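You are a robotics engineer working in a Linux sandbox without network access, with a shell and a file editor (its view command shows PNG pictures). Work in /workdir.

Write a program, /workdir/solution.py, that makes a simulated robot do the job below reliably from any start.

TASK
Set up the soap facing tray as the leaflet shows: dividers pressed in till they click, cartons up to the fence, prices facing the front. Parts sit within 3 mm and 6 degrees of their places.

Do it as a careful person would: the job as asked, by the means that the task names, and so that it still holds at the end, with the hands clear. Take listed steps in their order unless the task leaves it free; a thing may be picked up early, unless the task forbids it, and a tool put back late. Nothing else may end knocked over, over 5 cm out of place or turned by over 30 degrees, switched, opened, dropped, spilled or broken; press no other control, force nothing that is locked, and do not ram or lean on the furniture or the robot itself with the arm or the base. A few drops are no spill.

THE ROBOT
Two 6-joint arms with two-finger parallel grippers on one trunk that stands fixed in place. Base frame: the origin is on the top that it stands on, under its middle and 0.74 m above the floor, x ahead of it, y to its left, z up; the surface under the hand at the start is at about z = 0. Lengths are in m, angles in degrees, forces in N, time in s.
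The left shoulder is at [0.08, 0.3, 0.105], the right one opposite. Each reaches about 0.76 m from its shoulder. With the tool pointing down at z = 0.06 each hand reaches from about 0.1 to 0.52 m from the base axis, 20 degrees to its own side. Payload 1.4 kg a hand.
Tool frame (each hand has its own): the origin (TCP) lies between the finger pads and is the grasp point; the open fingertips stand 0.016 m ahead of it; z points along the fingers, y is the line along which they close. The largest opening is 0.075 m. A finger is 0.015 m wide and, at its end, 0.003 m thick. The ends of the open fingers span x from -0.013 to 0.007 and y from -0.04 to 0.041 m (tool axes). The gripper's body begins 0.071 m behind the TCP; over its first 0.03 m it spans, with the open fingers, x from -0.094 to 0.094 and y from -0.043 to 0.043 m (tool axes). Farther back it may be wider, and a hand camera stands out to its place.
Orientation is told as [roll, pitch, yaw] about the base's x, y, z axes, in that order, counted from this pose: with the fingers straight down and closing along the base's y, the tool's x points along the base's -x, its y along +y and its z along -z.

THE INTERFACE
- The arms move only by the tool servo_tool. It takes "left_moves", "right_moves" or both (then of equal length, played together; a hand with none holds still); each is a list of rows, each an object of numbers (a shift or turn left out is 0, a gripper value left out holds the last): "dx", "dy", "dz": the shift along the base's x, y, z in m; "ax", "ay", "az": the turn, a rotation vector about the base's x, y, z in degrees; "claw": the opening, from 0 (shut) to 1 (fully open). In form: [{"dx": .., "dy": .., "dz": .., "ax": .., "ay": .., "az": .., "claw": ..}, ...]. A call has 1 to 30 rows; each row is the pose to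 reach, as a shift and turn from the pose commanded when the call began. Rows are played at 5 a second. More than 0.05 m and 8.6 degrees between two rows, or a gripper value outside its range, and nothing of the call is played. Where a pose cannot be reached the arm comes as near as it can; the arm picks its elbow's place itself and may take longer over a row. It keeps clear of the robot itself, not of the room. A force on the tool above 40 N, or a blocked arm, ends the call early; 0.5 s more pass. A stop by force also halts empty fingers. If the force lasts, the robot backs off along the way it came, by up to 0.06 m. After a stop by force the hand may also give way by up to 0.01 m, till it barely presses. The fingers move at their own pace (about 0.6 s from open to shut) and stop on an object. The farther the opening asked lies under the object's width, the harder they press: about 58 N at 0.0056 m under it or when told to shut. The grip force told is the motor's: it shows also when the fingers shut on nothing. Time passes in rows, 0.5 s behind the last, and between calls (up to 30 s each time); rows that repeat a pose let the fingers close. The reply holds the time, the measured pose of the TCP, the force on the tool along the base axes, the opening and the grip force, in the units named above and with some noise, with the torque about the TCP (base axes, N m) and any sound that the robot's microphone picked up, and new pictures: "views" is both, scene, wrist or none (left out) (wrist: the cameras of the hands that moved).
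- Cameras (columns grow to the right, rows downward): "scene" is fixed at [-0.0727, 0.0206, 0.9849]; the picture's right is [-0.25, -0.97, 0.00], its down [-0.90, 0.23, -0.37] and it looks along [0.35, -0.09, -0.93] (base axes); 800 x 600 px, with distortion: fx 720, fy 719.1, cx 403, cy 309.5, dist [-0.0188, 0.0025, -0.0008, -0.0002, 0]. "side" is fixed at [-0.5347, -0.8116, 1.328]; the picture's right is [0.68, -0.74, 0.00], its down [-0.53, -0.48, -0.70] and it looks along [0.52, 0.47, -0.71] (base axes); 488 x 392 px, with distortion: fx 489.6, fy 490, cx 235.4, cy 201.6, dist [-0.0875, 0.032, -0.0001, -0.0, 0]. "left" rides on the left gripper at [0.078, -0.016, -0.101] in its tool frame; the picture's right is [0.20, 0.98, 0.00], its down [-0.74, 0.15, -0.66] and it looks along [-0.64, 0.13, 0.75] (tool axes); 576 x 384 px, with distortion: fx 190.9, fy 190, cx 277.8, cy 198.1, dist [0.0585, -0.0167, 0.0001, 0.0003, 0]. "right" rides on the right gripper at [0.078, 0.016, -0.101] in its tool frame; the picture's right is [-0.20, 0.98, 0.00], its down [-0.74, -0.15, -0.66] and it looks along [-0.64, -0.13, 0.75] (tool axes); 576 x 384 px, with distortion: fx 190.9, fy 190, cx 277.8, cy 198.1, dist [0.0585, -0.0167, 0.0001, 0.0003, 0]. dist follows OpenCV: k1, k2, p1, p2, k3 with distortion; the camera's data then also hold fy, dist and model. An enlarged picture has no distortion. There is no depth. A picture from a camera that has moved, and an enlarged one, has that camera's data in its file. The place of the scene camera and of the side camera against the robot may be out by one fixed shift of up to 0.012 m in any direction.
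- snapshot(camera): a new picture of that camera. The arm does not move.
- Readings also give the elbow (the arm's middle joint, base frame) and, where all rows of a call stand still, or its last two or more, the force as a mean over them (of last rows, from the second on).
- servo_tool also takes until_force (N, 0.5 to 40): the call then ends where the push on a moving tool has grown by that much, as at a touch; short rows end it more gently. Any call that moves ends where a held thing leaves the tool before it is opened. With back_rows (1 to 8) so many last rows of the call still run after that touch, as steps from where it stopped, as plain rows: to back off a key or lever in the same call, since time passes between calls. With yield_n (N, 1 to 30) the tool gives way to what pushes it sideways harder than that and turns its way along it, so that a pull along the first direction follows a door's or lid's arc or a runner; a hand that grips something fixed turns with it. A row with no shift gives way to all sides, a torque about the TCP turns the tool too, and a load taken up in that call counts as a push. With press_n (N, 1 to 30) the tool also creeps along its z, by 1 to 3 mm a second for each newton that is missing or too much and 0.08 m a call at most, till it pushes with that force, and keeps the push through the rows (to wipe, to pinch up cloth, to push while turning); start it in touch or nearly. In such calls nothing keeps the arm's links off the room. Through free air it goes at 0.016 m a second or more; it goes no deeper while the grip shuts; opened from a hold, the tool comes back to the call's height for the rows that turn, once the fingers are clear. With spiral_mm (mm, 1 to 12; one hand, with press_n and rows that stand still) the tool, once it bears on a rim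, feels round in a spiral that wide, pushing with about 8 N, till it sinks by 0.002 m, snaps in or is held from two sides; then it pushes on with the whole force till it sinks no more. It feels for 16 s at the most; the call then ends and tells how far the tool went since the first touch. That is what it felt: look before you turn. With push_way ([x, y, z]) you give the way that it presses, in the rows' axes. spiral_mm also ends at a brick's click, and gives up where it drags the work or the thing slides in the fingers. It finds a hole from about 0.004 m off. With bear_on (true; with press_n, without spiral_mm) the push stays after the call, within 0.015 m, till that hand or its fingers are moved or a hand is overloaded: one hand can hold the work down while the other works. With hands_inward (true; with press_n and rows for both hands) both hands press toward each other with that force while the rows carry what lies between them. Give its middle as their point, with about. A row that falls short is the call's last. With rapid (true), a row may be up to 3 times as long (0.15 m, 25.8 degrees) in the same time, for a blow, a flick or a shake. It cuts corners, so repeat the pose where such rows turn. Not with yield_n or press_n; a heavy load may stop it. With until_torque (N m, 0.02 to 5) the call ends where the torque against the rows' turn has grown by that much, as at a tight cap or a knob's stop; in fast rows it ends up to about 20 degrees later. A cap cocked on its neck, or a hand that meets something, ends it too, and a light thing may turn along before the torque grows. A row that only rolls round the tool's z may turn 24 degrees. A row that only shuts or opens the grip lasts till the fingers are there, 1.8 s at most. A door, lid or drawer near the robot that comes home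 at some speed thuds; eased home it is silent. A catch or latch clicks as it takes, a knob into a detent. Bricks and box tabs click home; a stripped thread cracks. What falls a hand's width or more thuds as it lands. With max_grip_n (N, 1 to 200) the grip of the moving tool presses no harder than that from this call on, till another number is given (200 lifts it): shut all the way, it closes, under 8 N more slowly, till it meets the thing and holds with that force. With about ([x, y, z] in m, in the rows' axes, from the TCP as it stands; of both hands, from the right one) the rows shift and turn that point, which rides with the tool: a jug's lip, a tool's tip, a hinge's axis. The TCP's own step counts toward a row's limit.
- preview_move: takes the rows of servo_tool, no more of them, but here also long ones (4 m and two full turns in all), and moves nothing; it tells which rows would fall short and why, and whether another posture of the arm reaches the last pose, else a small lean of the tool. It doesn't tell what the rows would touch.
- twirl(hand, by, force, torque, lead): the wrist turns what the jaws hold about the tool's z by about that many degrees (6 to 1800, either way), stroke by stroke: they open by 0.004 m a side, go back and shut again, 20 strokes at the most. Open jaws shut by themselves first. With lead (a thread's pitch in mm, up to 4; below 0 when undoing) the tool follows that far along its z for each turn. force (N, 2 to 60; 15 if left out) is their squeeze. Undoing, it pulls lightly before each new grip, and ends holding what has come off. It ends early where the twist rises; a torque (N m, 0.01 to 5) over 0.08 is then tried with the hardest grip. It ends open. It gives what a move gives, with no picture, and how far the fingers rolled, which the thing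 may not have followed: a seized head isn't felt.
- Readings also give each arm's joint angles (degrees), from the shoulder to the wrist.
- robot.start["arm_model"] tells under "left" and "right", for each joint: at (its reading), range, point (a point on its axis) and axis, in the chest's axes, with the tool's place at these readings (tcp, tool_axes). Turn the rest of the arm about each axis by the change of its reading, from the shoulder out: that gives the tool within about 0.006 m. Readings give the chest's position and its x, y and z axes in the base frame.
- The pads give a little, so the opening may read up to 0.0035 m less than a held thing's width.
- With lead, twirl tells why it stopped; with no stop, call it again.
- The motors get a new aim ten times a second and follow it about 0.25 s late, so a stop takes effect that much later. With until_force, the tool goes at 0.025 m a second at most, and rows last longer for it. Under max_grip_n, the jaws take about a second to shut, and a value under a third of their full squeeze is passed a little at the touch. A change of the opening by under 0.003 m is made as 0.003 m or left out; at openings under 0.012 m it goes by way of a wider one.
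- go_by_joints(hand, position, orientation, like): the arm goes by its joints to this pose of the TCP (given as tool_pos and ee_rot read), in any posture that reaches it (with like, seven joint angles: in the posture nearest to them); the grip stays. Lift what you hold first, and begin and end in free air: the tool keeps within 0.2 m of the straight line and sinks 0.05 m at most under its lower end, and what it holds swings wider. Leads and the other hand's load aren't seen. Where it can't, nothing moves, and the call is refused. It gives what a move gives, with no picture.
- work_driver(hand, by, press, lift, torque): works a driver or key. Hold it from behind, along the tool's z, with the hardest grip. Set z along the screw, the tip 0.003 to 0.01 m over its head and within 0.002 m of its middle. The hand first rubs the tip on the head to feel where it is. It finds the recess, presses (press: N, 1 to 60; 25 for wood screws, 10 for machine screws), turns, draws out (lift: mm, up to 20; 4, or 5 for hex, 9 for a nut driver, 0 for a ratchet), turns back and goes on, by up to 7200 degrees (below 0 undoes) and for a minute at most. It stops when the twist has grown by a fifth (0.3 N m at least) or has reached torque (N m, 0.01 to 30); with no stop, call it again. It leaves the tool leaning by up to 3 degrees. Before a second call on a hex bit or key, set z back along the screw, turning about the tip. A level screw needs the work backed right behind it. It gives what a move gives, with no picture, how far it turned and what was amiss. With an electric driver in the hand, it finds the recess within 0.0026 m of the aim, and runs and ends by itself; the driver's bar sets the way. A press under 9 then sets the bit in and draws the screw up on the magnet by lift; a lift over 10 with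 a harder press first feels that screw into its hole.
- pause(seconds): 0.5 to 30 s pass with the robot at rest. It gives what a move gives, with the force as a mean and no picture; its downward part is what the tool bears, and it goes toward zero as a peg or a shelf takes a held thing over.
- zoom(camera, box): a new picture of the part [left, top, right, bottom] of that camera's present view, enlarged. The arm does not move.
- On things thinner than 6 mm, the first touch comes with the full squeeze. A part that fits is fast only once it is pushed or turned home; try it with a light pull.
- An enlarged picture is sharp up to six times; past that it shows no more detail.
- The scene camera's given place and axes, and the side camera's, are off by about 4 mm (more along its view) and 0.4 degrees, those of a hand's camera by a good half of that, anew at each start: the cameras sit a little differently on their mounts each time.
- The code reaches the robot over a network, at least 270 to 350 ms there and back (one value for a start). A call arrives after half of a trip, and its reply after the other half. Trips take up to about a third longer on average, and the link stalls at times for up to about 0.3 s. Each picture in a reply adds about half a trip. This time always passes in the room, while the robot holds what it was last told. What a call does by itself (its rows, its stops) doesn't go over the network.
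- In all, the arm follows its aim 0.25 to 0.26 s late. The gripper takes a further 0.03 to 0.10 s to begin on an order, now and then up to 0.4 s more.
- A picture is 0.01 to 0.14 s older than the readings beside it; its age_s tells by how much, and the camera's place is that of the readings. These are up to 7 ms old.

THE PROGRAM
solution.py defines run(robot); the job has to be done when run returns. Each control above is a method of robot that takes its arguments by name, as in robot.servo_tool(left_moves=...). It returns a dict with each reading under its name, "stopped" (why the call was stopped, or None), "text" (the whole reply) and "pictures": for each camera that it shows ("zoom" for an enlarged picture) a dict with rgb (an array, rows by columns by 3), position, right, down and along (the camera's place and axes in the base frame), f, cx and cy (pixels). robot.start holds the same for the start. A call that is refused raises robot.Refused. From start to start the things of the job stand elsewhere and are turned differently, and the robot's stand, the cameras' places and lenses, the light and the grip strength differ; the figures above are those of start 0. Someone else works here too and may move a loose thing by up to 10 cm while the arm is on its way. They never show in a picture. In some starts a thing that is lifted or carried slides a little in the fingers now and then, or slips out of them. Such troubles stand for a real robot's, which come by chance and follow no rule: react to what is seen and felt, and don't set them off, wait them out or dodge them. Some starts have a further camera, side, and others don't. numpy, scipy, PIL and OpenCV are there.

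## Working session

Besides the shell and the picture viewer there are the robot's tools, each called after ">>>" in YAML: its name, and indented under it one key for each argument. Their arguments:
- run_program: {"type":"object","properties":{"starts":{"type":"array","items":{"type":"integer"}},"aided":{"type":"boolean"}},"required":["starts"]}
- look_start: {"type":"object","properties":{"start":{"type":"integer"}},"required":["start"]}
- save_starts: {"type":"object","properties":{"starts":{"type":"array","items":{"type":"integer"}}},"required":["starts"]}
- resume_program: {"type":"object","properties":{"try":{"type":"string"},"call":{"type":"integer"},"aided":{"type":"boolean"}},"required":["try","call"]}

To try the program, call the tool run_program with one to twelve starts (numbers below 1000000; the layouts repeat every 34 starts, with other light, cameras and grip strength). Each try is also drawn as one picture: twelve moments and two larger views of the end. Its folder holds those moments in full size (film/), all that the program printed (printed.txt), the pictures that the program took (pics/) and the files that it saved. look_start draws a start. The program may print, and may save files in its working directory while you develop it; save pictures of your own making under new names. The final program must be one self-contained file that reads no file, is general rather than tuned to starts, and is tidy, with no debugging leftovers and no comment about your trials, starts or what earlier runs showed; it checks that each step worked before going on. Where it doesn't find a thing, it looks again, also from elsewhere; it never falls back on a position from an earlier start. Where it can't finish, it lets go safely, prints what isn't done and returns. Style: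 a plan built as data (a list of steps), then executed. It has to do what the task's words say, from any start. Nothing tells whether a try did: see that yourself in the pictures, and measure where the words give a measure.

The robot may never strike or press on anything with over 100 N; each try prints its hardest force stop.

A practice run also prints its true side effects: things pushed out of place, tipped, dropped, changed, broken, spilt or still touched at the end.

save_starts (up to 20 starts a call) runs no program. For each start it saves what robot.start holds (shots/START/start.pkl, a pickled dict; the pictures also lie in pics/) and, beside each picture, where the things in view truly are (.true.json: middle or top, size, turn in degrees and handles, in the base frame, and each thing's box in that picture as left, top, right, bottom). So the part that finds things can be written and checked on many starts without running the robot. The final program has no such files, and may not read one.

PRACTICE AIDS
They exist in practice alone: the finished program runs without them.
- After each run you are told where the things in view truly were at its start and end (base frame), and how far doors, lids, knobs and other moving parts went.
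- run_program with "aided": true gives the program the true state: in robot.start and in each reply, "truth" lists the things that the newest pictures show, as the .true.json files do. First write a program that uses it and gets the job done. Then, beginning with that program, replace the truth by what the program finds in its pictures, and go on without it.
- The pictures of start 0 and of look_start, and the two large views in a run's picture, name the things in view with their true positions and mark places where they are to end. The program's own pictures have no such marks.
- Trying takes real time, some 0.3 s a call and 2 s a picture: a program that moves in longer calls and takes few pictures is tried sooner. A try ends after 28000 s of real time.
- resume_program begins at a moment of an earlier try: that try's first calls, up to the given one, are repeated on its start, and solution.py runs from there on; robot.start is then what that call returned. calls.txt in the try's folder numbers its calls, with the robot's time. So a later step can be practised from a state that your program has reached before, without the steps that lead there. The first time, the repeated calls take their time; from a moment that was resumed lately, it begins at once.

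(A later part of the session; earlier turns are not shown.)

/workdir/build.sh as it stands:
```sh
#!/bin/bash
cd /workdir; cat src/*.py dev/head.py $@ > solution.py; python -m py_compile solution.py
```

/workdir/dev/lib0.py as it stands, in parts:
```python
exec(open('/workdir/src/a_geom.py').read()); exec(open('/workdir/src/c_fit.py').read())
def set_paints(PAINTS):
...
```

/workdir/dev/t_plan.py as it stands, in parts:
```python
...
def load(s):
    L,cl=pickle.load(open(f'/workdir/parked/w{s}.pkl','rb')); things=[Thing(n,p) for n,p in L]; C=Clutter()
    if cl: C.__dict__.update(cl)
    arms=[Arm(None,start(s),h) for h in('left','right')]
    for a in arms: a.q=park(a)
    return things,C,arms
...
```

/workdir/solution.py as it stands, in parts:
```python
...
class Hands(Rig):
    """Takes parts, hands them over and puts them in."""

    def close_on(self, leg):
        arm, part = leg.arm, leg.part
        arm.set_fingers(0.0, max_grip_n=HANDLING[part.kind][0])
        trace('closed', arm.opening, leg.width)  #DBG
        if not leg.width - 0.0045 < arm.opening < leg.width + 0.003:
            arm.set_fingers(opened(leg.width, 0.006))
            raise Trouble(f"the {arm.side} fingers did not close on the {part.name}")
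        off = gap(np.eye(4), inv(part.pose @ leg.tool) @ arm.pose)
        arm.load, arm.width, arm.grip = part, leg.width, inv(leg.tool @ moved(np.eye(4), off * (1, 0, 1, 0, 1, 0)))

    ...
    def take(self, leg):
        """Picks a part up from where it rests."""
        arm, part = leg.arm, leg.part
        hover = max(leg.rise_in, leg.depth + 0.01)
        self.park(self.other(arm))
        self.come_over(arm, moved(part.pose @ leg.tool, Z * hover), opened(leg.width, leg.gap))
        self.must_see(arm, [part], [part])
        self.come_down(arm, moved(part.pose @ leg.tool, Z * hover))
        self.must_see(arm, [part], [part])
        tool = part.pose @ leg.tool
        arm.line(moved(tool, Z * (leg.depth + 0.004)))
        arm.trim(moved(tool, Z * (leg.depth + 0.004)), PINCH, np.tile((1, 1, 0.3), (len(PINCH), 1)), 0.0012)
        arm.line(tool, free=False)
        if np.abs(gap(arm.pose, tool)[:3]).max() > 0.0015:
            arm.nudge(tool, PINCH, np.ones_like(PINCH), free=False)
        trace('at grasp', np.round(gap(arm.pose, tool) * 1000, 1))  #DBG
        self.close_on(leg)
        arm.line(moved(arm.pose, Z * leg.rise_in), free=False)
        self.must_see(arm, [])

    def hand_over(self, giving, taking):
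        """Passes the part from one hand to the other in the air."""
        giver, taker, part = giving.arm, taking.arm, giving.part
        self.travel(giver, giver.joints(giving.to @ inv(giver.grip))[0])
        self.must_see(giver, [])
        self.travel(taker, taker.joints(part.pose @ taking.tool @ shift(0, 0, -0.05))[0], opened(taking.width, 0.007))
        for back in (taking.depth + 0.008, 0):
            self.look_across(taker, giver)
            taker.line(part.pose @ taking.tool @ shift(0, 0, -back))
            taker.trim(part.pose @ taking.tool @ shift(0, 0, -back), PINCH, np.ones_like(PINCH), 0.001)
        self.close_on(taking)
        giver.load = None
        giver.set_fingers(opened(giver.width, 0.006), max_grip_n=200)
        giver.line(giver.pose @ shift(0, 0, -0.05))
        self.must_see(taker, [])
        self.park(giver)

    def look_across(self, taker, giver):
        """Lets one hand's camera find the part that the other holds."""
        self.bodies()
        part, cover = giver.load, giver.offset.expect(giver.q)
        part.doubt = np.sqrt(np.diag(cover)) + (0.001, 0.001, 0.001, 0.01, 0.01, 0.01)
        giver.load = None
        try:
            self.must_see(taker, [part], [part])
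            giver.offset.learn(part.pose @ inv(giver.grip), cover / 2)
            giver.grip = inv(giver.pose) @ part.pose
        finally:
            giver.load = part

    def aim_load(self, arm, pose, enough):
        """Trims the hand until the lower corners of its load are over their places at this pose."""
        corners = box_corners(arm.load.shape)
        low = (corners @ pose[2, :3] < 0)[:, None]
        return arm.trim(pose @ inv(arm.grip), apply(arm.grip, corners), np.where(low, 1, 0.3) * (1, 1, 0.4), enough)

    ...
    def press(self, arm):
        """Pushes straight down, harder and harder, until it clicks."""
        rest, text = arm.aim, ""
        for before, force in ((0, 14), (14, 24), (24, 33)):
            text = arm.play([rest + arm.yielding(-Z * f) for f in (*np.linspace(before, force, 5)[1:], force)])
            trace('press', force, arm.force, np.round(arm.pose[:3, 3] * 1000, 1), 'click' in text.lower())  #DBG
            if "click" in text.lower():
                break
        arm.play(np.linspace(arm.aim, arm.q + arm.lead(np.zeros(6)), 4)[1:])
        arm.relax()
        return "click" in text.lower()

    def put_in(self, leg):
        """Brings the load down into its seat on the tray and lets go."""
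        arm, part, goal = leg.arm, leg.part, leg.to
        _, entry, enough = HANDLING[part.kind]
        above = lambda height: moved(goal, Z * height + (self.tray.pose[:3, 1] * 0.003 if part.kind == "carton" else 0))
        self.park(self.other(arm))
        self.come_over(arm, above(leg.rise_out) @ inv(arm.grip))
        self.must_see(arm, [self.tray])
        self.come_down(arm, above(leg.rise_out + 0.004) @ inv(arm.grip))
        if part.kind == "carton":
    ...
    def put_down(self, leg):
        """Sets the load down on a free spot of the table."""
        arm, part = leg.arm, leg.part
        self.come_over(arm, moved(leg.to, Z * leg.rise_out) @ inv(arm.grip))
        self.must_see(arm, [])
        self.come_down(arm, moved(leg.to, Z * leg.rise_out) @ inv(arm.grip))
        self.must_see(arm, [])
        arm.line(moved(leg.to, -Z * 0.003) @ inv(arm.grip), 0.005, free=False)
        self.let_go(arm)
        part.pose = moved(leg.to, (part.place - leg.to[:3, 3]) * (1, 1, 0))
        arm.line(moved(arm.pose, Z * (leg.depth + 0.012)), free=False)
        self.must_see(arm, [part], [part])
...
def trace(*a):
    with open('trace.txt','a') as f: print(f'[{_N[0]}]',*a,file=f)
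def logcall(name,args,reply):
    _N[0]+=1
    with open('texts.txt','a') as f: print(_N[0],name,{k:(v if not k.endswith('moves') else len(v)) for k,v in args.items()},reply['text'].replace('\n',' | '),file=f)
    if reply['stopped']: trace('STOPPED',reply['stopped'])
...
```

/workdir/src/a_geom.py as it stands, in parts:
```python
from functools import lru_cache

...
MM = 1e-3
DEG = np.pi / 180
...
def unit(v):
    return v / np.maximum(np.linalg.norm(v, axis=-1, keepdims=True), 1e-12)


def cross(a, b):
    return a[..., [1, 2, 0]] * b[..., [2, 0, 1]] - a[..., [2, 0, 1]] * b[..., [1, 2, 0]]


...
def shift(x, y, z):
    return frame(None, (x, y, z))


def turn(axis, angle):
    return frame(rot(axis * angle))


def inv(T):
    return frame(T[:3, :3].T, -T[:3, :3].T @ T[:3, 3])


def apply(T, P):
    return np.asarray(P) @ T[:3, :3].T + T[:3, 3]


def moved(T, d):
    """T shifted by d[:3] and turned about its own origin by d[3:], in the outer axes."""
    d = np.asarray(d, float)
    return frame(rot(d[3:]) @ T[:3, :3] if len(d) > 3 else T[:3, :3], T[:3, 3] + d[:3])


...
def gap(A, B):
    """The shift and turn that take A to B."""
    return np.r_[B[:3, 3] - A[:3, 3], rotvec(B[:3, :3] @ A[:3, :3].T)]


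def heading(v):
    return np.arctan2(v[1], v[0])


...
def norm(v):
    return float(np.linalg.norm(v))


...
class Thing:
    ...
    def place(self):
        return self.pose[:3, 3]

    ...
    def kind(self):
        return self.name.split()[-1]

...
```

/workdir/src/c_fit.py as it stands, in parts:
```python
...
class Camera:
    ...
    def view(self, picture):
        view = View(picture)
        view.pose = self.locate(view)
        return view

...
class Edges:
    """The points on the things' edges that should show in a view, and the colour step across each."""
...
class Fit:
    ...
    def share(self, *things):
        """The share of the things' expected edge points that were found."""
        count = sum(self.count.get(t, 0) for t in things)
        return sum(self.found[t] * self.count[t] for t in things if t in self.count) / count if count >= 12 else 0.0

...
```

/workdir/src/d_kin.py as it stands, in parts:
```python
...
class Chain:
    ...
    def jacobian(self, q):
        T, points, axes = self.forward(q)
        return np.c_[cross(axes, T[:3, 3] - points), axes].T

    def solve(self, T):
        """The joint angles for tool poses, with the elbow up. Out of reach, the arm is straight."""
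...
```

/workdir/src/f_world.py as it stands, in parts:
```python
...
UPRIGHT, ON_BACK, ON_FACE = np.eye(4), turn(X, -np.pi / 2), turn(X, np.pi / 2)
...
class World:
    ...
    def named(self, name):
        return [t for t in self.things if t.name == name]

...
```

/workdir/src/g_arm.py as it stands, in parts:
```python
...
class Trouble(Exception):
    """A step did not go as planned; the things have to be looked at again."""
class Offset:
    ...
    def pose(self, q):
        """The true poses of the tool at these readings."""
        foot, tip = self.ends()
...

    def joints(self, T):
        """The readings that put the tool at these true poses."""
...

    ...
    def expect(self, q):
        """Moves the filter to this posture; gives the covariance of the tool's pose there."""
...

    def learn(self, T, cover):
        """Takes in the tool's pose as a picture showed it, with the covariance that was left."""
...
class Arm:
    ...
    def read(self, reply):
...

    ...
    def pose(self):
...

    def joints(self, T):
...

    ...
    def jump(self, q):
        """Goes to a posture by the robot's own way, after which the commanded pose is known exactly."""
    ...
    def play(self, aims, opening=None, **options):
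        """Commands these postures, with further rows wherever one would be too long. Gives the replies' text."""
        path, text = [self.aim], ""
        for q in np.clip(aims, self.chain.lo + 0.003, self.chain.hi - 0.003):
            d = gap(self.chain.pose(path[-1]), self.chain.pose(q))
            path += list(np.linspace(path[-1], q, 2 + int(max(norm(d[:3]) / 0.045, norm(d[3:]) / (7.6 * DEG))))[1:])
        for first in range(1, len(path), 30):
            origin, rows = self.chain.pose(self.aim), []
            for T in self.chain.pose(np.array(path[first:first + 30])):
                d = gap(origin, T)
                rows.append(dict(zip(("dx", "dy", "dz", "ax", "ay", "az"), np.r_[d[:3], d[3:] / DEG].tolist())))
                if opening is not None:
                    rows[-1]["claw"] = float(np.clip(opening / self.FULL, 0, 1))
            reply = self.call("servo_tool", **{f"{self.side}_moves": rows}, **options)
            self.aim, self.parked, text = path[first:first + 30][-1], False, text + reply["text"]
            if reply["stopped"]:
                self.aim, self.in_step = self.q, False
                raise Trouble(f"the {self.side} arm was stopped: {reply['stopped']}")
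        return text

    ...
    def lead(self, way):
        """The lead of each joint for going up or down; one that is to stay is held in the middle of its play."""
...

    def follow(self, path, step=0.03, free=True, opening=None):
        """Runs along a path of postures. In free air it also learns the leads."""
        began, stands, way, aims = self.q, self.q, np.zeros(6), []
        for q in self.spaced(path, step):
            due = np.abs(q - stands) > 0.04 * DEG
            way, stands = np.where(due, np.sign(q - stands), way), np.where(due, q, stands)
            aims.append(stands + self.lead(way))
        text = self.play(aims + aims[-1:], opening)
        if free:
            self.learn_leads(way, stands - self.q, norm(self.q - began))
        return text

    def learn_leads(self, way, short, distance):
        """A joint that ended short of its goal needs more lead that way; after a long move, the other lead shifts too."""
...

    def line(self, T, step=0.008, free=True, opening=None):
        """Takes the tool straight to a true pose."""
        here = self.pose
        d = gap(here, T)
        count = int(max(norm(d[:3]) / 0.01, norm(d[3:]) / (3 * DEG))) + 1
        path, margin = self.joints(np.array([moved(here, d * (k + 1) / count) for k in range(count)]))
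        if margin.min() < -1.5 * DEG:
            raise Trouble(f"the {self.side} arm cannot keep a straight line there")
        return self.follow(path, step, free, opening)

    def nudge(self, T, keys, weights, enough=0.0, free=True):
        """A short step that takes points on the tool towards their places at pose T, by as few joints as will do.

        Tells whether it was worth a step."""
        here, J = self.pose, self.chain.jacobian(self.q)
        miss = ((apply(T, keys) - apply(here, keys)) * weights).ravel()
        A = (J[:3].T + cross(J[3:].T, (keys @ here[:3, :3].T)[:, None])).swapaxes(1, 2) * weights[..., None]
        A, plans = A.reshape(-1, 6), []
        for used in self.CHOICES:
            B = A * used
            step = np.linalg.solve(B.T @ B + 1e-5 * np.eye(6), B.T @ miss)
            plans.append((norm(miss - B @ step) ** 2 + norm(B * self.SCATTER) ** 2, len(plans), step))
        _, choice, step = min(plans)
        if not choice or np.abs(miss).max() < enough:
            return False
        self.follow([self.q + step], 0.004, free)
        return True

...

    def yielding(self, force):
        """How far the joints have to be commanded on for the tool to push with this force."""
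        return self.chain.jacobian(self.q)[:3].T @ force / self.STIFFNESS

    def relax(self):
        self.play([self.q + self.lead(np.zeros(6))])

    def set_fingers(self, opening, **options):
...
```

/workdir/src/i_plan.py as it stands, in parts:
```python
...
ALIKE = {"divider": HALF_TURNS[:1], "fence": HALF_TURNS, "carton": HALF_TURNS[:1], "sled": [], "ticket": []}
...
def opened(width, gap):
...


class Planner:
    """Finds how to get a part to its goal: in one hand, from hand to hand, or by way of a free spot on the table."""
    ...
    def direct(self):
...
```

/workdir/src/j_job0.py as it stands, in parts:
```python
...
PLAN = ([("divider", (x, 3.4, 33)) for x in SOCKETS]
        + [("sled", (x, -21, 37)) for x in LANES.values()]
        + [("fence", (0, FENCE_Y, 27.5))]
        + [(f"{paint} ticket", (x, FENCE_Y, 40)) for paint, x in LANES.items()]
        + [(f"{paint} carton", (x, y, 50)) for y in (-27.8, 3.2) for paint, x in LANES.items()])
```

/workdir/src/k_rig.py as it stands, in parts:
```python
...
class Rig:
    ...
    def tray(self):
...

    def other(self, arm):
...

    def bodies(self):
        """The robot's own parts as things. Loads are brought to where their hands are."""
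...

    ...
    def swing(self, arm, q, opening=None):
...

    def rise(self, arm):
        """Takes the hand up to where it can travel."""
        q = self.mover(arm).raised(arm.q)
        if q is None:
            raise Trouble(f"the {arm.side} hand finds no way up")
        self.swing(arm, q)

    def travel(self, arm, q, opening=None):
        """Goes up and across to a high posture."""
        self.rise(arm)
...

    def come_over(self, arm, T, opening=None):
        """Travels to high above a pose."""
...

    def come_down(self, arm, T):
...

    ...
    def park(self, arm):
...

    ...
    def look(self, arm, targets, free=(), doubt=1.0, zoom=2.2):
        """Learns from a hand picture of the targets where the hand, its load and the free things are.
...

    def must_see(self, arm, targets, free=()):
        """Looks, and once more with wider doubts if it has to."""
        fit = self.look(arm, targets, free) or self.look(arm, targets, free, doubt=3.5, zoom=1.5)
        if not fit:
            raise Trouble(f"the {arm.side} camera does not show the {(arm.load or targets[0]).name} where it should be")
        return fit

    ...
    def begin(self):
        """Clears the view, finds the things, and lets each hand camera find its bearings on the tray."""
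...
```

```bash
cd /workdir; cat src/e_find.py | sed -n 1,200p
```

```text
# ---------------------------------------------------------------- finding things by their colours

# Tones relative to the table's: paint, mean, spread.
SWATCHES = [
    ("table", (0, 0, 0), (0.15, 0.025, 0.045)), ("table", (-0.55, 0.02, 0.04), (0.3, 0.035, 0.07)),
    ("plate", (-0.1, -0.11, -0.26), (0.25, 0.04, 0.06)), ("plate", (-1.1, -0.1, -0.26), (0.5, 0.05, 0.08)),
    ("wood", (-0.05, 0.11, 0.16), (0.22, 0.035, 0.07)), ("wood", (-0.9, 0.23, 0.42), (0.35, 0.06, 0.13)),
    ("red", (-0.1, 0.42, 0.08), (0.25, 0.12, 0.1)), ("red", (-1.0, 0.8, 0.5), (0.35, 0.25, 0.2)),
    ("blue", (-0.3, -0.47, -0.85), (0.3, 0.12, 0.2)), ("blue", (-1.0, -0.42, -1.0), (0.35, 0.12, 0.22)),
    ("white", (0.36, -0.04, -0.13), (0.12, 0.03, 0.06)),
    ("pink", (0.29, 0.14, -0.13), (0.14, 0.05, 0.05)), ("pink", (-0.3, 0.25, 0.0), (0.3, 0.08, 0.08)),
    ("green", (0.12, -0.3, -0.05), (0.18, 0.08, 0.06)), ("green", (-0.45, -0.25, 0.1), (0.3, 0.1, 0.1)),
    ("yellow", (0.3, -0.01, 0.12), (0.1, 0.025, 0.06)),
    ("yellow", (0.2, 0.02, 0.36), (0.15, 0.03, 0.14)), ("yellow", (-0.35, 0.08, 0.58), (0.3, 0.05, 0.2))]
WORK_AREA = np.array([[0.03, -0.66], [0.72, 0.66]])


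def pixel_grid(lo, hi, step):
    return np.mgrid[lo[0]:hi[0]:step, lo[1]:hi[1]:step].reshape(2, -1).T.astype(float)


def outline(view, thing, grow=0):
    """A mask of the pixels that the thing covers."""
    mask = np.zeros(view.size[::-1], np.uint8)
    for solid in thing.shape.solids:
        uv, ahead = view.project(apply(thing.pose, solid.corners))
        if ahead.min() > 0.01:
            cv2.fillConvexPoly(mask, cv2.convexHull(np.rint(uv * 16).astype(np.int32)), 1, cv2.LINE_8, 4)
    return cv2.dilate(mask, np.ones((2 * grow + 1,) * 2, np.uint8)) > 0


def telling(paint, normal):
    """Where the colour tells something: white in shade looks like the table."""
    return (paint != PAINT_NUMBER["unknown"]) & ((paint != PAINT_NUMBER["white"]) | (normal[:, 2] > 0.7))


class Survey:
    """How much each pixel of a view looks like each paint."""

    def __init__(self, view, known):
        self.view = view
        ground = view.at_height(pixel_grid((0, 0), view.size, 1), 0.02)[:, :2].reshape(*view.size, 2).swapaxes(0, 1)
        self.open = ((ground > WORK_AREA[0]) & (ground < WORK_AREA[1])).all(2) & view.rgb.any(2)
        self.hidden = ~view.rgb.any(2)
        for thing in known:
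            self.claim(thing)
        tones = tone(view.soft)
        middle = tones[self.open & (ground[..., 0] < 0.55) & (np.abs(ground[..., 1]) < 0.35 + abs(view.pose[1, 3]))][::7]
        for _ in range(2):
            middle = middle[np.abs(middle - np.median(middle, 0))[:, 1:].max(1) < 0.08]
        tones -= np.median(middle, 0)
        coarse = cv2.resize(tones, None, fx=0.125, fy=0.125, interpolation=cv2.INTER_NEAREST)
        bare = self.classify(coarse)["table"][..., None] ** 2
        blur = 0.045 * view.f / view.pose[2, 3] / 8
        light = cv2.GaussianBlur(coarse * bare, (0, 0), blur) / (cv2.GaussianBlur(bare, (0, 0), blur)[..., None] + 0.05)
        self.maps = self.classify(tones - cv2.resize(light * np.float32((0.5, 1, 1)), tuple(view.size)))
        m = self.maps
        m.update(black=m["plate"], label=m["white"] + m["plate"], pink=m["pink"] + 0.7 * m["red"],
                 red=m["red"] + 0.6 * m["pink"], wood=m["wood"] + 0.6 * m["red"] + 0.2 * m["yellow"])
        bare = cv2.erode((self.open & (m["table"] > 0.7)).astype(np.uint8), np.ones((9, 9), np.uint8))
        count, patches, sizes, _ = cv2.connectedComponentsWithStats(bare)
        if count > 1:
            wide = np.isin(patches, 1 + np.flatnonzero(sizes[1:, 4] > 0.008 * sizes[1:, 4].max()))
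            top = cv2.fillConvexPoly(np.zeros_like(bare), cv2.convexHull(cv2.findNonZero(wide.astype(np.uint8))), 1)
            self.open &= cv2.dilate(top, np.ones((15, 15), np.uint8)) > 0

    @staticmethod
    def classify(tones):
        likeness = {}
        for paint, mean, spread in SWATCHES:
            miss = cv2.transform(np.square((tones - np.float32(mean)) / np.float32(spread)), np.ones((1, 3), np.float32))
            likeness[paint] = likeness.get(paint, 0) + 1 / np.square(np.square(1 + miss / 6))
        total = sum(likeness.values()) + np.float32(1e-3)
        return {paint: v / total for paint, v in likeness.items()}

    def claim(self, thing):
        """Takes the pixels of a known thing out of the search."""
        mask = outline(self.view, thing, 1)
        self.open &= ~mask
        self.hidden |= mask

    def evidence(self, blur):
        """For each paint's number, its map with the claimed pixels taken out."""
        stack = np.zeros((len(PAINTS),) + self.open.shape, np.float32)
        for paint, seen in self.maps.items():
            stack[PAINT_NUMBER[paint]] = cv2.GaussianBlur(np.where(self.open, seen, np.float32(0.25) * self.hidden), (0, 0), blur)
        return stack

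    def seeds(self, paint, area, most):
        """The middles of the patches of a paint that could be a thing with that area seen from above."""
        size = np.sqrt(area) * self.view.f / self.view.pose[2, 3]
        seen = self.maps[paint] * self.open
        dense = cv2.GaussianBlur(seen, (0, 0), 0.35 * size) - 0.8 * cv2.blur(seen, (int(2.5 * size),) * 2)
        rows, columns = np.nonzero((dense == cv2.dilate(dense, np.ones((int(0.8 * size) | 1,) * 2))) & (dense > 0.03))
        return np.c_[columns, rows][np.argsort(-dense[rows, columns])[:most]].astype(float)

    def contrast(self, shape, pose, paint, stack, shifts):
        """For each shift in pixels: how much more of its paints there is on the shape than round it. And its area."""
        view = self.view
        corners = cv2.convexHull(view.project(apply(pose, shape.corners))[0].astype(np.float32))[:, 0]
        rim = 0.007 * view.f / view.pose[2, 3]
        step = max(1.0, np.sqrt((cv2.contourArea(corners) + rim * cv2.arcLength(corners, True)) / 450))
        uv = pixel_grid(corners.min(0) - rim, corners.max(0) + rim, step)
        uv += (np.arange(len(uv))[:, None] * (0.618, 0.382) % 1 - 0.5) * step
        outward = unit(np.roll(corners, -1, 0) - corners)[:, ::-1] * (1, -1)
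        uv = uv[(uv @ outward.T - (corners * outward).sum(1)).max(1) < rim]
        _, owner, paints, normal = cast(view, [Thing("", pose, shape)], uv)
        inside, ring = (owner == 0) & telling(paints, normal), owner < 0
        if inside.sum() < 5:
            return np.zeros(len(shifts)), 0.0
        weight = inside * np.maximum(np.bincount(paints, inside)[paints], 1) ** -0.3
        weight = weight / weight.sum() - 0.7 * ring / max(ring.sum(), 1)
        paints[ring] = PAINT_NUMBER[paint]
        u, v = (np.clip(np.rint(uv[:, k]).astype(int) + shifts[:, k, None], 0, view.size[k] - 1) for k in (0, 1))
        return stack[paints, v, u] @ weight, (owner == 0).sum() * step ** 2

    def match(self, shape, paint, rests, seed, stack, turns, stray=None):
        """The pose near a pixel in which the shape stands out best, and its contrast there."""
        view = self.view

        def best_of(seed, reach, poses):
            shifts = pixel_grid((-reach,) * 2, (reach + 0.1,) * 2, max(1.0, reach / 9)).round().astype(int)
            results = []
            for pose in poses:
                middle = apply(pose, shape.middle)
                values, area = self.contrast(shape, moved(pose, view.at_height(seed, middle[2]) - middle), paint, stack, shifts)
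                spot = seed + shifts[values.argmax()]
                results.append((values.max() * area ** 0.25, values.max(), spot, moved(pose, view.at_height(spot, middle[2]) - middle)))
            return max(results, key=lambda r: r[0])

        reach = (stray or 0.3 * norm(shape.hi - shape.lo)) * view.f / view.pose[2, 3]
        _, value, spot, pose = best_of(seed, reach, [turn(Z, yaw) @ rest for rest in rests for yaw in turns])
        if value > 0.1:
            nudges = np.linspace(-0.6, 0.6, 7) * (turns[1] - turns[0])
            _, value, spot, pose = best_of(spot, max(2, reach // 6), [turn(Z, a) @ pose for a in nudges])
        return pose, float(value)

    def agreement(self, thing, things):
        """The share of the thing's pixels that have its colours, and the share of it that is in view."""
        corners = self.view.project(thing.corners)[0]
        lo, hi = np.maximum(corners.min(0), 0), np.minimum(corners.max(0), self.view.size - 1)
        if (hi - lo).min() < 2:
            return 0.0, 0.0
        uv = np.floor(pixel_grid(lo, hi, max(1.0, np.sqrt((hi - lo).prod() / 2500))))
        uv = uv[cast(self.view, [thing], uv)[1] == 0]
        _, owner, paint, normal = cast(self.view, [thing] + [t for t in things if t is not thing], uv)
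        keep = (owner == 0) & telling(paint, normal)
        if keep.sum() < 5:
            return 0.0, 0.0
        u, v = uv[keep].astype(int).T
        names = list(PAINTS)
        right = sum(self.maps[names[k]][v, u][paint[keep] == k].sum() for k in set(paint[keep]))
        return float(right / keep.sum()), float((owner == 0).mean())


class Clutter:
    """A map of how tall unknown things on the table may be, from what a view shows that is neither table nor kit."""

    CELL, TALLEST = 0.008, 0.12

    def __init__(self, survey=None):
        self.corner = WORK_AREA[0] - 0.1
        self.height = np.zeros(np.ceil((WORK_AREA[1] + 0.1 - self.corner) / self.CELL).astype(int))
        if survey:
            view = survey.view
            odd = cv2.morphologyEx(((survey.maps["table"] < 0.15) & ~survey.hidden).astype(np.uint8), cv2.MORPH_OPEN, np.ones((7, 7), np.uint8))
            odd = cv2.morphologyEx(odd, cv2.MORPH_CLOSE, np.ones((9, 9), np.uint8))
            cells = np.indices(self.height.shape).transpose(1, 2, 0) * self.CELL + self.corner
            standing = np.ones(self.height.shape, bool)
            for z in np.arange(0.005, self.TALLEST, 0.01):
                uv = view.project(np.dstack([cells, np.full(self.height.shape, z)]))[0]
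                u, v = np.clip(np.rint(uv).astype(int), 0, view.size - 1).transpose(2, 0, 1)
                standing &= (odd[v, u] > 0) & view.inside(uv)
                self.height += 0.01 * standing
        self.away = cv2.distanceTransform((self.height == 0).astype(np.uint8), cv2.DIST_L2, 3).clip(0, 100) * self.CELL
        self.height = cv2.dilate(self.height, np.ones((3, 3)))

    def cells(self, points):
        cells = np.clip(np.rint((points[..., :2] - self.corner) / self.CELL).astype(int), 0, np.array(self.height.shape) - 1)
        return cells[..., 0], cells[..., 1]

    def distance(self, points):
        return self.away[self.cells(points)]

    def price(self, points):
        """What it costs to put each set of points where something may be."""
        height = self.height[self.cells(points)]
        return np.minimum(60 * ((height - points[..., 2]) * (height > 0)).max(-1, initial=0), 3)
```

```bash
cd /workdir; python - <<'E'
import re
p='src/g_arm.py'; s=open(p).read()
a=s.index("    def nudge(self"); b=s.index("    def yielding(self")
s=s[:a]+'''    def misses(self, T, keys, weights, drop=False):
        """How far points on the tool are from their places at pose T, and how each joint moves them.

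        With `drop`, it is what will be left of that once the shoulder alone has done its best."""
        here, J = self.pose, self.chain.jacobian(self.q)
        miss = ((apply(T, keys) - apply(here, keys)) * weights).ravel()
        A = ((J[:3].T + cross(J[3:].T, (keys @ here[:3, :3].T)[:, None])).swapaxes(1, 2) * weights[..., None]).reshape(-1, 6)
        rest = np.eye(len(miss)) - drop * np.outer(unit(A[:, 1]), unit(A[:, 1]))
        return rest @ miss, rest @ A

    def trim(self, T, keys, weights, enough, most=6, drop=False, free=True):
        """Short steps, each by as few joints as will do, until the points are near enough. Gives the miss that is left.

        Before a drop, only the joints that move finely are used."""
        for count in range(most + 1):
            miss, A = self.misses(T, keys, weights, drop)
            plans = []
            for used in self.CHOICES[~self.CHOICES[:, 1:3].any(1)] if drop else self.CHOICES:
                B = A * used
                step = np.linalg.solve(B.T @ B + 3e-5 * np.eye(6), B.T @ miss)
                plans.append((norm(miss - B @ step) ** 2 + norm(B * self.SCATTER * (0.5 if drop else 1)) ** 2, len(plans), step))
            _, choice, step = min(plans)
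            trace('   trim', drop, round(np.abs(miss).max() * 1000, 2), np.round(step / DEG, 2), np.round(self.q / DEG, 2))  #DBG
            if not choice or np.abs(miss).max() < enough or count == most:
                return np.abs(miss).max()
            self.follow([self.q + step], 0.004, free)

    def drop(self, height):
        """Lowers the tool by the shoulder alone, which is the way that strays least from what is foreseen."""
        self.follow([self.q - np.eye(6)[1] * height / self.chain.jacobian(self.q)[2, 1]], 0.003, free=height < 0)

'''+s[b:]
s=s.replace('''        if free:
            self.learn_leads(way, stands - self.q, norm(self.q - began))
''','''        if free and np.abs(stands - self.q).max() > 2.5 * DEG:
            self.in_step = False
        elif free:
            self.learn_leads(way, stands - self.q, norm(self.q - began))
''')
s=s.replace('''    def relax(self):
        self.play([self.q + self.lead(np.zeros(6))])
''','''    def push(self, force, rest=None):
        """Pushes straight down with this force, starting from the commanded posture at rest."""
        goal = (self.aim if rest is None else rest) + self.yielding(-Z * force)
        return self.play([*np.linspace(self.aim, goal, 4)[1:], goal])

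    def relax(self):
        """Takes the push off every joint."""
        for _ in range(3):
            goal = self.q + self.lead(np.zeros(6))
            far = np.abs(goal - self.aim).max() > 1.5 * DEG
            self.play(np.linspace(self.aim, goal, 2 + 2 * far)[1:])
            if not far:
                break
''')
open(p,'w').write(s)

p='src/k_rig.py'; s=open(p).read()
s=s.replace('''            raise Trouble(f"the {arm.side} hand finds no way up")
        self.swing(arm, q)
''','''            raise Trouble(f"the {arm.side} hand finds no way up")
        self.swing(arm, q)
        if not arm.in_step:
            arm.jump(q)
''')
s=s.replace('''    def must_see(self, arm, targets, free=()):
        """Looks, and once more with wider doubts if it has to."""
        fit = self.look(arm, targets, free) or''','''    def must_see(self, arm, targets, free=(), doubt=1.0):
        """Looks, and once more with wider doubts if it has to."""
        fit = self.look(arm, targets, free, doubt) or''')
open(p,'w').write(s)
E
cat > src/l_skill.py <<'E'

# ---------------------------------------------------------------- handling parts

# For each kind: the grip (N); the heights over its seat (m) at which it meets its guides and at which it is surely
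# between them; and how closely it is aimed (m).
Handling = namedtuple("Handling", "grip entry inside aim")
HANDLING = {"divider": Handling(200, 0.0141, 0.0092, 0.0005), "fence": Handling(200, 0.017, 0.0125, 0.0006),
            "ticket": Handling(40, 0.0153, 0.0108, 0.0005), "sled": Handling(200, 0.004, 0.002, 0.0003),
            "carton": Handling(22, 0.0, 0.003, 0.0007)}
# Where to aim on one try after another, in steps of twice the aim's tolerance.
SEARCH = [(0, 0), (0, 0), (1, 1), (-1, -1), (1, -1), (-1, 1), (2, 0), (-2, 0), (0, 2), (0, -2)]
PINCH = np.array([[x, y, z] for x, z in ((0, 14), (-12, -10), (12, -10)) for y in (-15, 15)]) * MM


def box_corners(shape):
    return np.array([[x, y, z] for x in (shape.lo[0], shape.hi[0]) for y in (shape.lo[1], shape.hi[1]) for z in (shape.lo[2], shape.hi[2])])


class Hands(Rig):
    """Takes parts, hands them over and puts them in."""

    def close_on(self, leg):
        arm, part = leg.arm, leg.part
        arm.set_fingers(0.0, max_grip_n=HANDLING[part.kind].grip)
        trace('closed', arm.opening, leg.width)  #DBG
        if not leg.width - 0.0035 < arm.opening < leg.width + 0.003:
            arm.set_fingers(opened(leg.width, 0.006))
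            raise Trouble(f"the {arm.side} fingers did not close on the {part.name}")
        off = gap(np.eye(4), inv(part.pose @ leg.tool) @ arm.pose)
        arm.load, arm.width, arm.grip = part, leg.width, inv(leg.tool @ moved(np.eye(4), off * (1, 0, 1, 0, 1, 0)))

    def let_go(self, arm, depth):
        """Opens the fingers and draws them off the part, then looks where it has come to rest."""
        part = arm.load
        arm.relax()
        self.bodies()
        arm.load = None
        arm.set_fingers(opened(arm.width, Planner.RELEASE), max_grip_n=200)
        arm.line(moved(arm.pose, Z * (depth + 0.014)), free=False)
        part.doubt = np.array([1.5 * MM] * 3 + [1.5 * DEG] * 3)
        self.must_see(arm, [part], [part])

    def take(self, leg):
        """Picks a part up from where it rests."""
        arm, part = leg.arm, leg.part
        hover = max(leg.rise_in, leg.depth + 0.01)
        self.park(self.other(arm))
        self.come_over(arm, moved(part.pose @ leg.tool, Z * hover), opened(leg.width, leg.gap))
        self.must_see(arm, [part], [part])
        self.come_down(arm, moved(part.pose @ leg.tool, Z * hover))
        self.must_see(arm, [part], [part], 0.6)
        tool = part.pose @ leg.tool
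        arm.line(moved(tool, Z * (leg.depth + 0.004)))
        arm.trim(moved(tool, Z * (leg.depth + 0.004)), PINCH, np.tile((1, 1, 0.3), (len(PINCH), 1)), 0.0012)
        arm.line(tool, free=False)
        arm.trim(tool, PINCH, np.ones_like(PINCH), 0.0015, most=2, free=False)
        trace('at grasp', np.round(gap(arm.pose, tool) * 1000, 1))  #DBG
        self.close_on(leg)
        arm.line(moved(arm.pose, Z * leg.rise_in), free=False)
        self.must_see(arm, [])

    def hand_over(self, giving, taking):
        """Passes the part from one hand to the other in the air."""
        giver, taker, part = giving.arm, taking.arm, giving.part
        self.travel(giver, giver.joints(giving.to @ inv(giver.grip))[0])
        self.must_see(giver, [])
        self.travel(taker, taker.joints(part.pose @ taking.tool @ shift(0, 0, -0.05))[0], opened(taking.width, 0.007))
        for back in (taking.depth + 0.008, 0):
            self.look_across(taker, giver)
            taker.line(part.pose @ taking.tool @ shift(0, 0, -back))
            taker.trim(part.pose @ taking.tool @ shift(0, 0, -back), PINCH, np.ones_like(PINCH), 0.001)
        self.close_on(taking)
        giver.load = None
        giver.set_fingers(opened(giver.width, 0.006), max_grip_n=200)
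        giver.line(giver.pose @ shift(0, 0, -0.05))
        self.must_see(taker, [])
        self.park(giver)

    def look_across(self, taker, giver):
        """Lets one hand's camera find the part that the other holds."""
        self.bodies()
        part, cover = giver.load, giver.offset.expect(giver.q)
        part.doubt = np.sqrt(np.diag(cover)) + (0.001, 0.001, 0.001, 0.01, 0.01, 0.01)
        giver.load = None
        try:
            self.must_see(taker, [part], [part])
            giver.offset.learn(part.pose @ inv(giver.grip), cover / 2)
            giver.grip = inv(giver.pose) @ part.pose
        finally:
            giver.load = part

    def aim(self, arm, pose, enough, drop=False):
        """Trims the hand until the lower corners of its load are over their places at this pose."""
        corners = box_corners(arm.load.shape)
        low = corners @ pose[2, :3] < 0
        keys = np.vstack([corners, corners[low].mean(0)])
        weights = np.vstack([np.where(low[:, None], (1, 1, 0.15 if drop else 0.4), 0.1 if drop else 0.3), 3 * drop * Z])
        return arm.trim(pose @ inv(arm.grip), apply(arm.grip, keys), weights, enough, 10 if drop else 4, drop)

    def height(self, arm, seat):
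        """How high the load is over a seat."""
        return (arm.pose @ arm.grip)[2, 3] - seat[2, 3]

    def enter(self, arm, seat):
        """Gets the load between its guides. Where it lands on their rim, it is lifted and aimed anew."""
        rule = HANDLING[arm.load.kind]
        for count, aside in enumerate(SEARCH):
            mark = moved(seat @ shift(*np.multiply(aside, 2 * rule.aim), 0), Z * rule.entry)
            hover = moved(mark, Z * 0.006)
            if not count:
                self.must_see(arm, [self.tray], doubt=0.6)
            self.aim(arm, hover, 0.002)
            self.must_see(arm, [self.tray], doubt=0.5)
            left = self.aim(arm, moved(mark, -Z * 0.0005), rule.aim, drop=True)
            arm.drop(self.height(arm, seat) - min(rule.inside, rule.entry) + 0.0035)
            trace('dropped', count, round(left * 1000, 2), np.round(gap(seat, arm.pose @ arm.grip) * 1000, 1), arm.force)  #DBG
            if self.height(arm, seat) > rule.inside:
                arm.push(3 if arm.load.kind == "sled" else 7)
                arm.relax()
                trace('pushed', np.round(gap(seat, arm.pose @ arm.grip) * 1000, 1), arm.force)  #DBG
            if self.height(arm, seat) < rule.inside:
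                return
            arm.drop(self.height(arm, hover))
        raise Trouble(f"the {arm.load.name} does not go between its guides")

    def press(self, arm):
        """Pushes straight down, harder and harder, until it clicks."""
        rest = arm.aim
        for force in (14, 19, 24, 28, 32):
            heard = arm.push(force, rest)
            trace('press', force, arm.force, np.round(arm.pose[:3, 3] * 1000, 1), heard)  #DBG
            if heard:
                return True
        return False

    def put_in(self, leg):
        """Brings the load down into its seat on the tray and lets go."""
        arm, part, seat = leg.arm, leg.part, leg.to
        rule = HANDLING[part.kind]
        behind = self.tray.pose[:3, 1] * (0.004 if part.kind == "carton" else 0)
        high, low = (moved(seat, Z * height + behind) for height in (leg.rise_out + 0.004, rule.entry + 0.007))
        self.park(self.other(arm))
        self.come_over(arm, high @ inv(arm.grip))
        self.must_see(arm, [self.tray])
        self.come_down(arm, high @ inv(arm.grip))
        if part.kind == "carton":
            self.must_see(arm, [self.tray], doubt=0.6)
            self.aim(arm, high, 0.0012)
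        arm.line(low @ inv(arm.grip))
        self.enter(arm, seat)
        if rule.entry > 0.01:
            arm.line(moved(seat, Z * 0.003) @ inv(arm.grip), free=False)
            if part.kind == "ticket":
                self.aim(arm, seat, 0.001, drop=True)
            arm.drop(self.height(arm, seat) + 0.004)
            trace('down', np.round(gap(seat, arm.pose @ arm.grip) * 1000, 1), arm.force)  #DBG
        if part.kind == "divider" and not self.press(arm):
            trace('NO CLICK')  #DBG
        self.let_go(arm, leg.depth)
        trace('RESULT', part.name, np.round(gap(seat, part.pose) * 1000, 1))  #DBG

    def put_down(self, leg):
        """Sets the load down on a free spot of the table."""
        arm, hover = leg.arm, moved(leg.to, Z * leg.rise_out)
        self.come_over(arm, hover @ inv(arm.grip))
        self.must_see(arm, [])
        self.come_down(arm, hover @ inv(arm.grip))
        self.must_see(arm, [], doubt=0.6)
        arm.line(moved(leg.to, Z * 0.004) @ inv(arm.grip))
        arm.drop(self.height(arm, leg.to) + 0.004)
        self.let_go(arm, leg.depth)
E
python - <<'E'
p='/workdir/src/a_geom.py'; s=open(p).read()
s=s.replace("from functools import lru_cache","from collections import namedtuple\nfrom functools import lru_cache",1); open(p,'w').write(s)
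p='/workdir/src/g_arm.py'; s=open(p).read()
s=s.replace('''Gives the replies' text."""
        path, text = [self.aim], ""''','''Tells whether a click was heard."""
        path, heard = [self.aim], False''')
s=s.replace('''            self.aim, self.parked, text = path[first:first + 30][-1], False, text + reply["text"]
''','''            self.aim, self.parked = path[first:first + 30][-1], False
            heard |= any(sound in reply["text"].partition("heard:")[2] for sound in ("snap", "click"))
''')
s=s.replace('''                raise Trouble(f"the {self.side} arm was stopped: {reply['stopped']}")
        return text''','''                raise Trouble(f"the {self.side} arm was stopped: {reply['stopped']}")
        return heard''')
s=s.replace("        text = self.play(aims + aims[-1:], opening)","        self.play(aims + aims[-1:], opening)").replace('''norm(self.q - began))
        return text
''','''norm(self.q - began))
''').replace("        return self.follow(path, step, free, opening)","        self.follow(path, step, free, opening)")
open(p,'w').write(s)
E
cat > dev/head.py <<'E'
import pickle as _pk, time as _tm, os as _os
SCORES=[]; _N=[0,0]; _TRUTH=[[]]; _T0=_tm.time()
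np.set_printoptions(linewidth=200,suppress=True)
def trace(*a):
    with open('trace.txt','a') as f: print(f'[{_N[0]}]',*a,file=f)
def logcall(name,args,reply):
    _N[0]+=1
    if reply.get('truth'): _TRUTH[0]=reply['truth']
    with open('texts.txt','a') as f: print(_N[0],name,{k:(v if not k.endswith('moves') else len(v)) for k,v in args.items()},reply['text'].replace('\n',' | '),file=f)
    if 'heard' in reply['text']: trace('HEARD',reply['text'].partition('heard:')[2].split('\n')[0])
    if reply['stopped']: trace('STOPPED',reply['stopped'])
def _overlay(view,things,chosen,im=None,col=(0,255,0)):
    im=view.rgb[...,::-1].copy() if im is None else im
    for u in Edges(view,things,chosen,pitch=3).uv: im[int(round(u[1])),int(round(u[0]))]=col
    return im
def _truth_error(rig,part):
    T=_TRUTH[0]
    if isinstance(T,dict): T=T.get('things',T)
    try:
        tr=[t for t in T if 'base' in t['name']]
        c=[t for t in T if t['name'].split()[-1]==part.kind]
        if not tr or not c: return ''
        P=shift(*tr[0]['centre'][:2],0)@turn(Z,tr[0]['yaw']*DEG)
        mine=apply(inv(rig.tray.pose),part.place)
        yaw=turn(Z,heading(rig.tray.pose[:3,0])); P=shift(*tr[0]['centre'][:2],0)@yaw
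        t=min(c,key=lambda t:norm(apply(inv(P),t['centre'])-mine))
        true=apply(inv(P),t['centre'])
        return f" true {np.round(true*1000,1)} tilt {t['tilt']} est-true {np.round((mine-true)*1000,1)}" if norm(mine-true)<0.03 else ''
    except Exception as e: return repr(e)
def loglook(rig,arm,view,things,fit,seen):
    _os.makedirs('looks',exist_ok=True); cv2.imwrite(f'looks/{_N[0]:04d}.jpg',_overlay(view,things,fit.chosen),[cv2.IMWRITE_JPEG_QUALITY,92,cv2.IMWRITE_JPEG_SAMPLING_FACTOR,cv2.IMWRITE_JPEG_SAMPLING_FACTOR_444])
    k=(1e3,)*3+(57.3,)*3; main=fit.chosen[-1]
    trace('look',arm.side[0],'OK' if seen else 'FAILED',' '.join(f'{t.kind[:3]}:{fit.share(t):.2f}/{fit.count.get(t,0)}' for t in fit.chosen),'hand',np.round(fit.freedoms[-1].change*k,1),*(['grip' if arm.load else 'part',np.round(fit.freedoms[-2].change*k,1)] if len(fit.freedoms)>1 else []),_truth_error(rig,main))
E
cat > src/m_job.py <<'E'

# ---------------------------------------------------------------- the job

class Job(Hands):
    """Works through the plan."""

    def __init__(self, robot):
        super().__init__(robot)
        self.seated, self.tried = {}, []

    def seat(self, step):
        return self.tray.pose @ shift(*np.array(step[1]) * MM)

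    def sits(self, part, step):
        """Whether the part is well within the tolerance of the step's place."""
        errors = [gap(self.seat(step) @ T, part.pose) for T in [UPRIGHT] + ALIKE[part.kind]]
        return any(norm(e[:3]) < 0.0024 and norm(e[3:]) < 4 * DEG for e in errors)

    def route(self, step):
        free = [t for t in self.world.named(step[0]) if t not in self.seated.values()]
        if not free:
            raise Trouble(f"no {step[0]} is in sight")
        planners = [Planner(self.arms, self.world.things, self.clutter, part, self.seat(step), self.tried) for part in free]
        return min(planners, key=lambda planner: planner.direct()[0]).route()

    def work_on(self, step):
        legs = self.route(step)
        part = legs[0].part
        trace('route', [(leg.arm.side, np.round(leg.tool[:3, 1:], 2).T.tolist()) for leg in legs], np.round(part.place, 3))  #DBG
        self.tried.append(legs[0])
        self.take(legs[0])
        if len(legs) > 1:
            self.hand_over(*legs)
        if norm(legs[-1].to[:3, 3] - self.seat(step)[:3, 3]) > 0.001:
            self.put_down(legs[-1])
        else:
            self.put_in(legs[-1])
            if self.sits(part, step):
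                self.seated[step] = part
        self.tried.pop()
E
cat > dev/e5.py <<'E'
def run(robot):
    J=Job(robot); J.begin()
    for step in PLAN:
        trace('=====',step, round(_tm.time()-_T0))
        for _ in range(3):
            try: J.work_on(step)
            except Trouble as e:
                trace('TROUBLE',e); print(step,e)
                if any(a.load for a in J.arms): return
                for a in J.arms: J.park(a)
            if step in J.seated: break
    for a in J.arms: J.park(a)
E
./build.sh dev/e5.py
```

```text
(no output)
```

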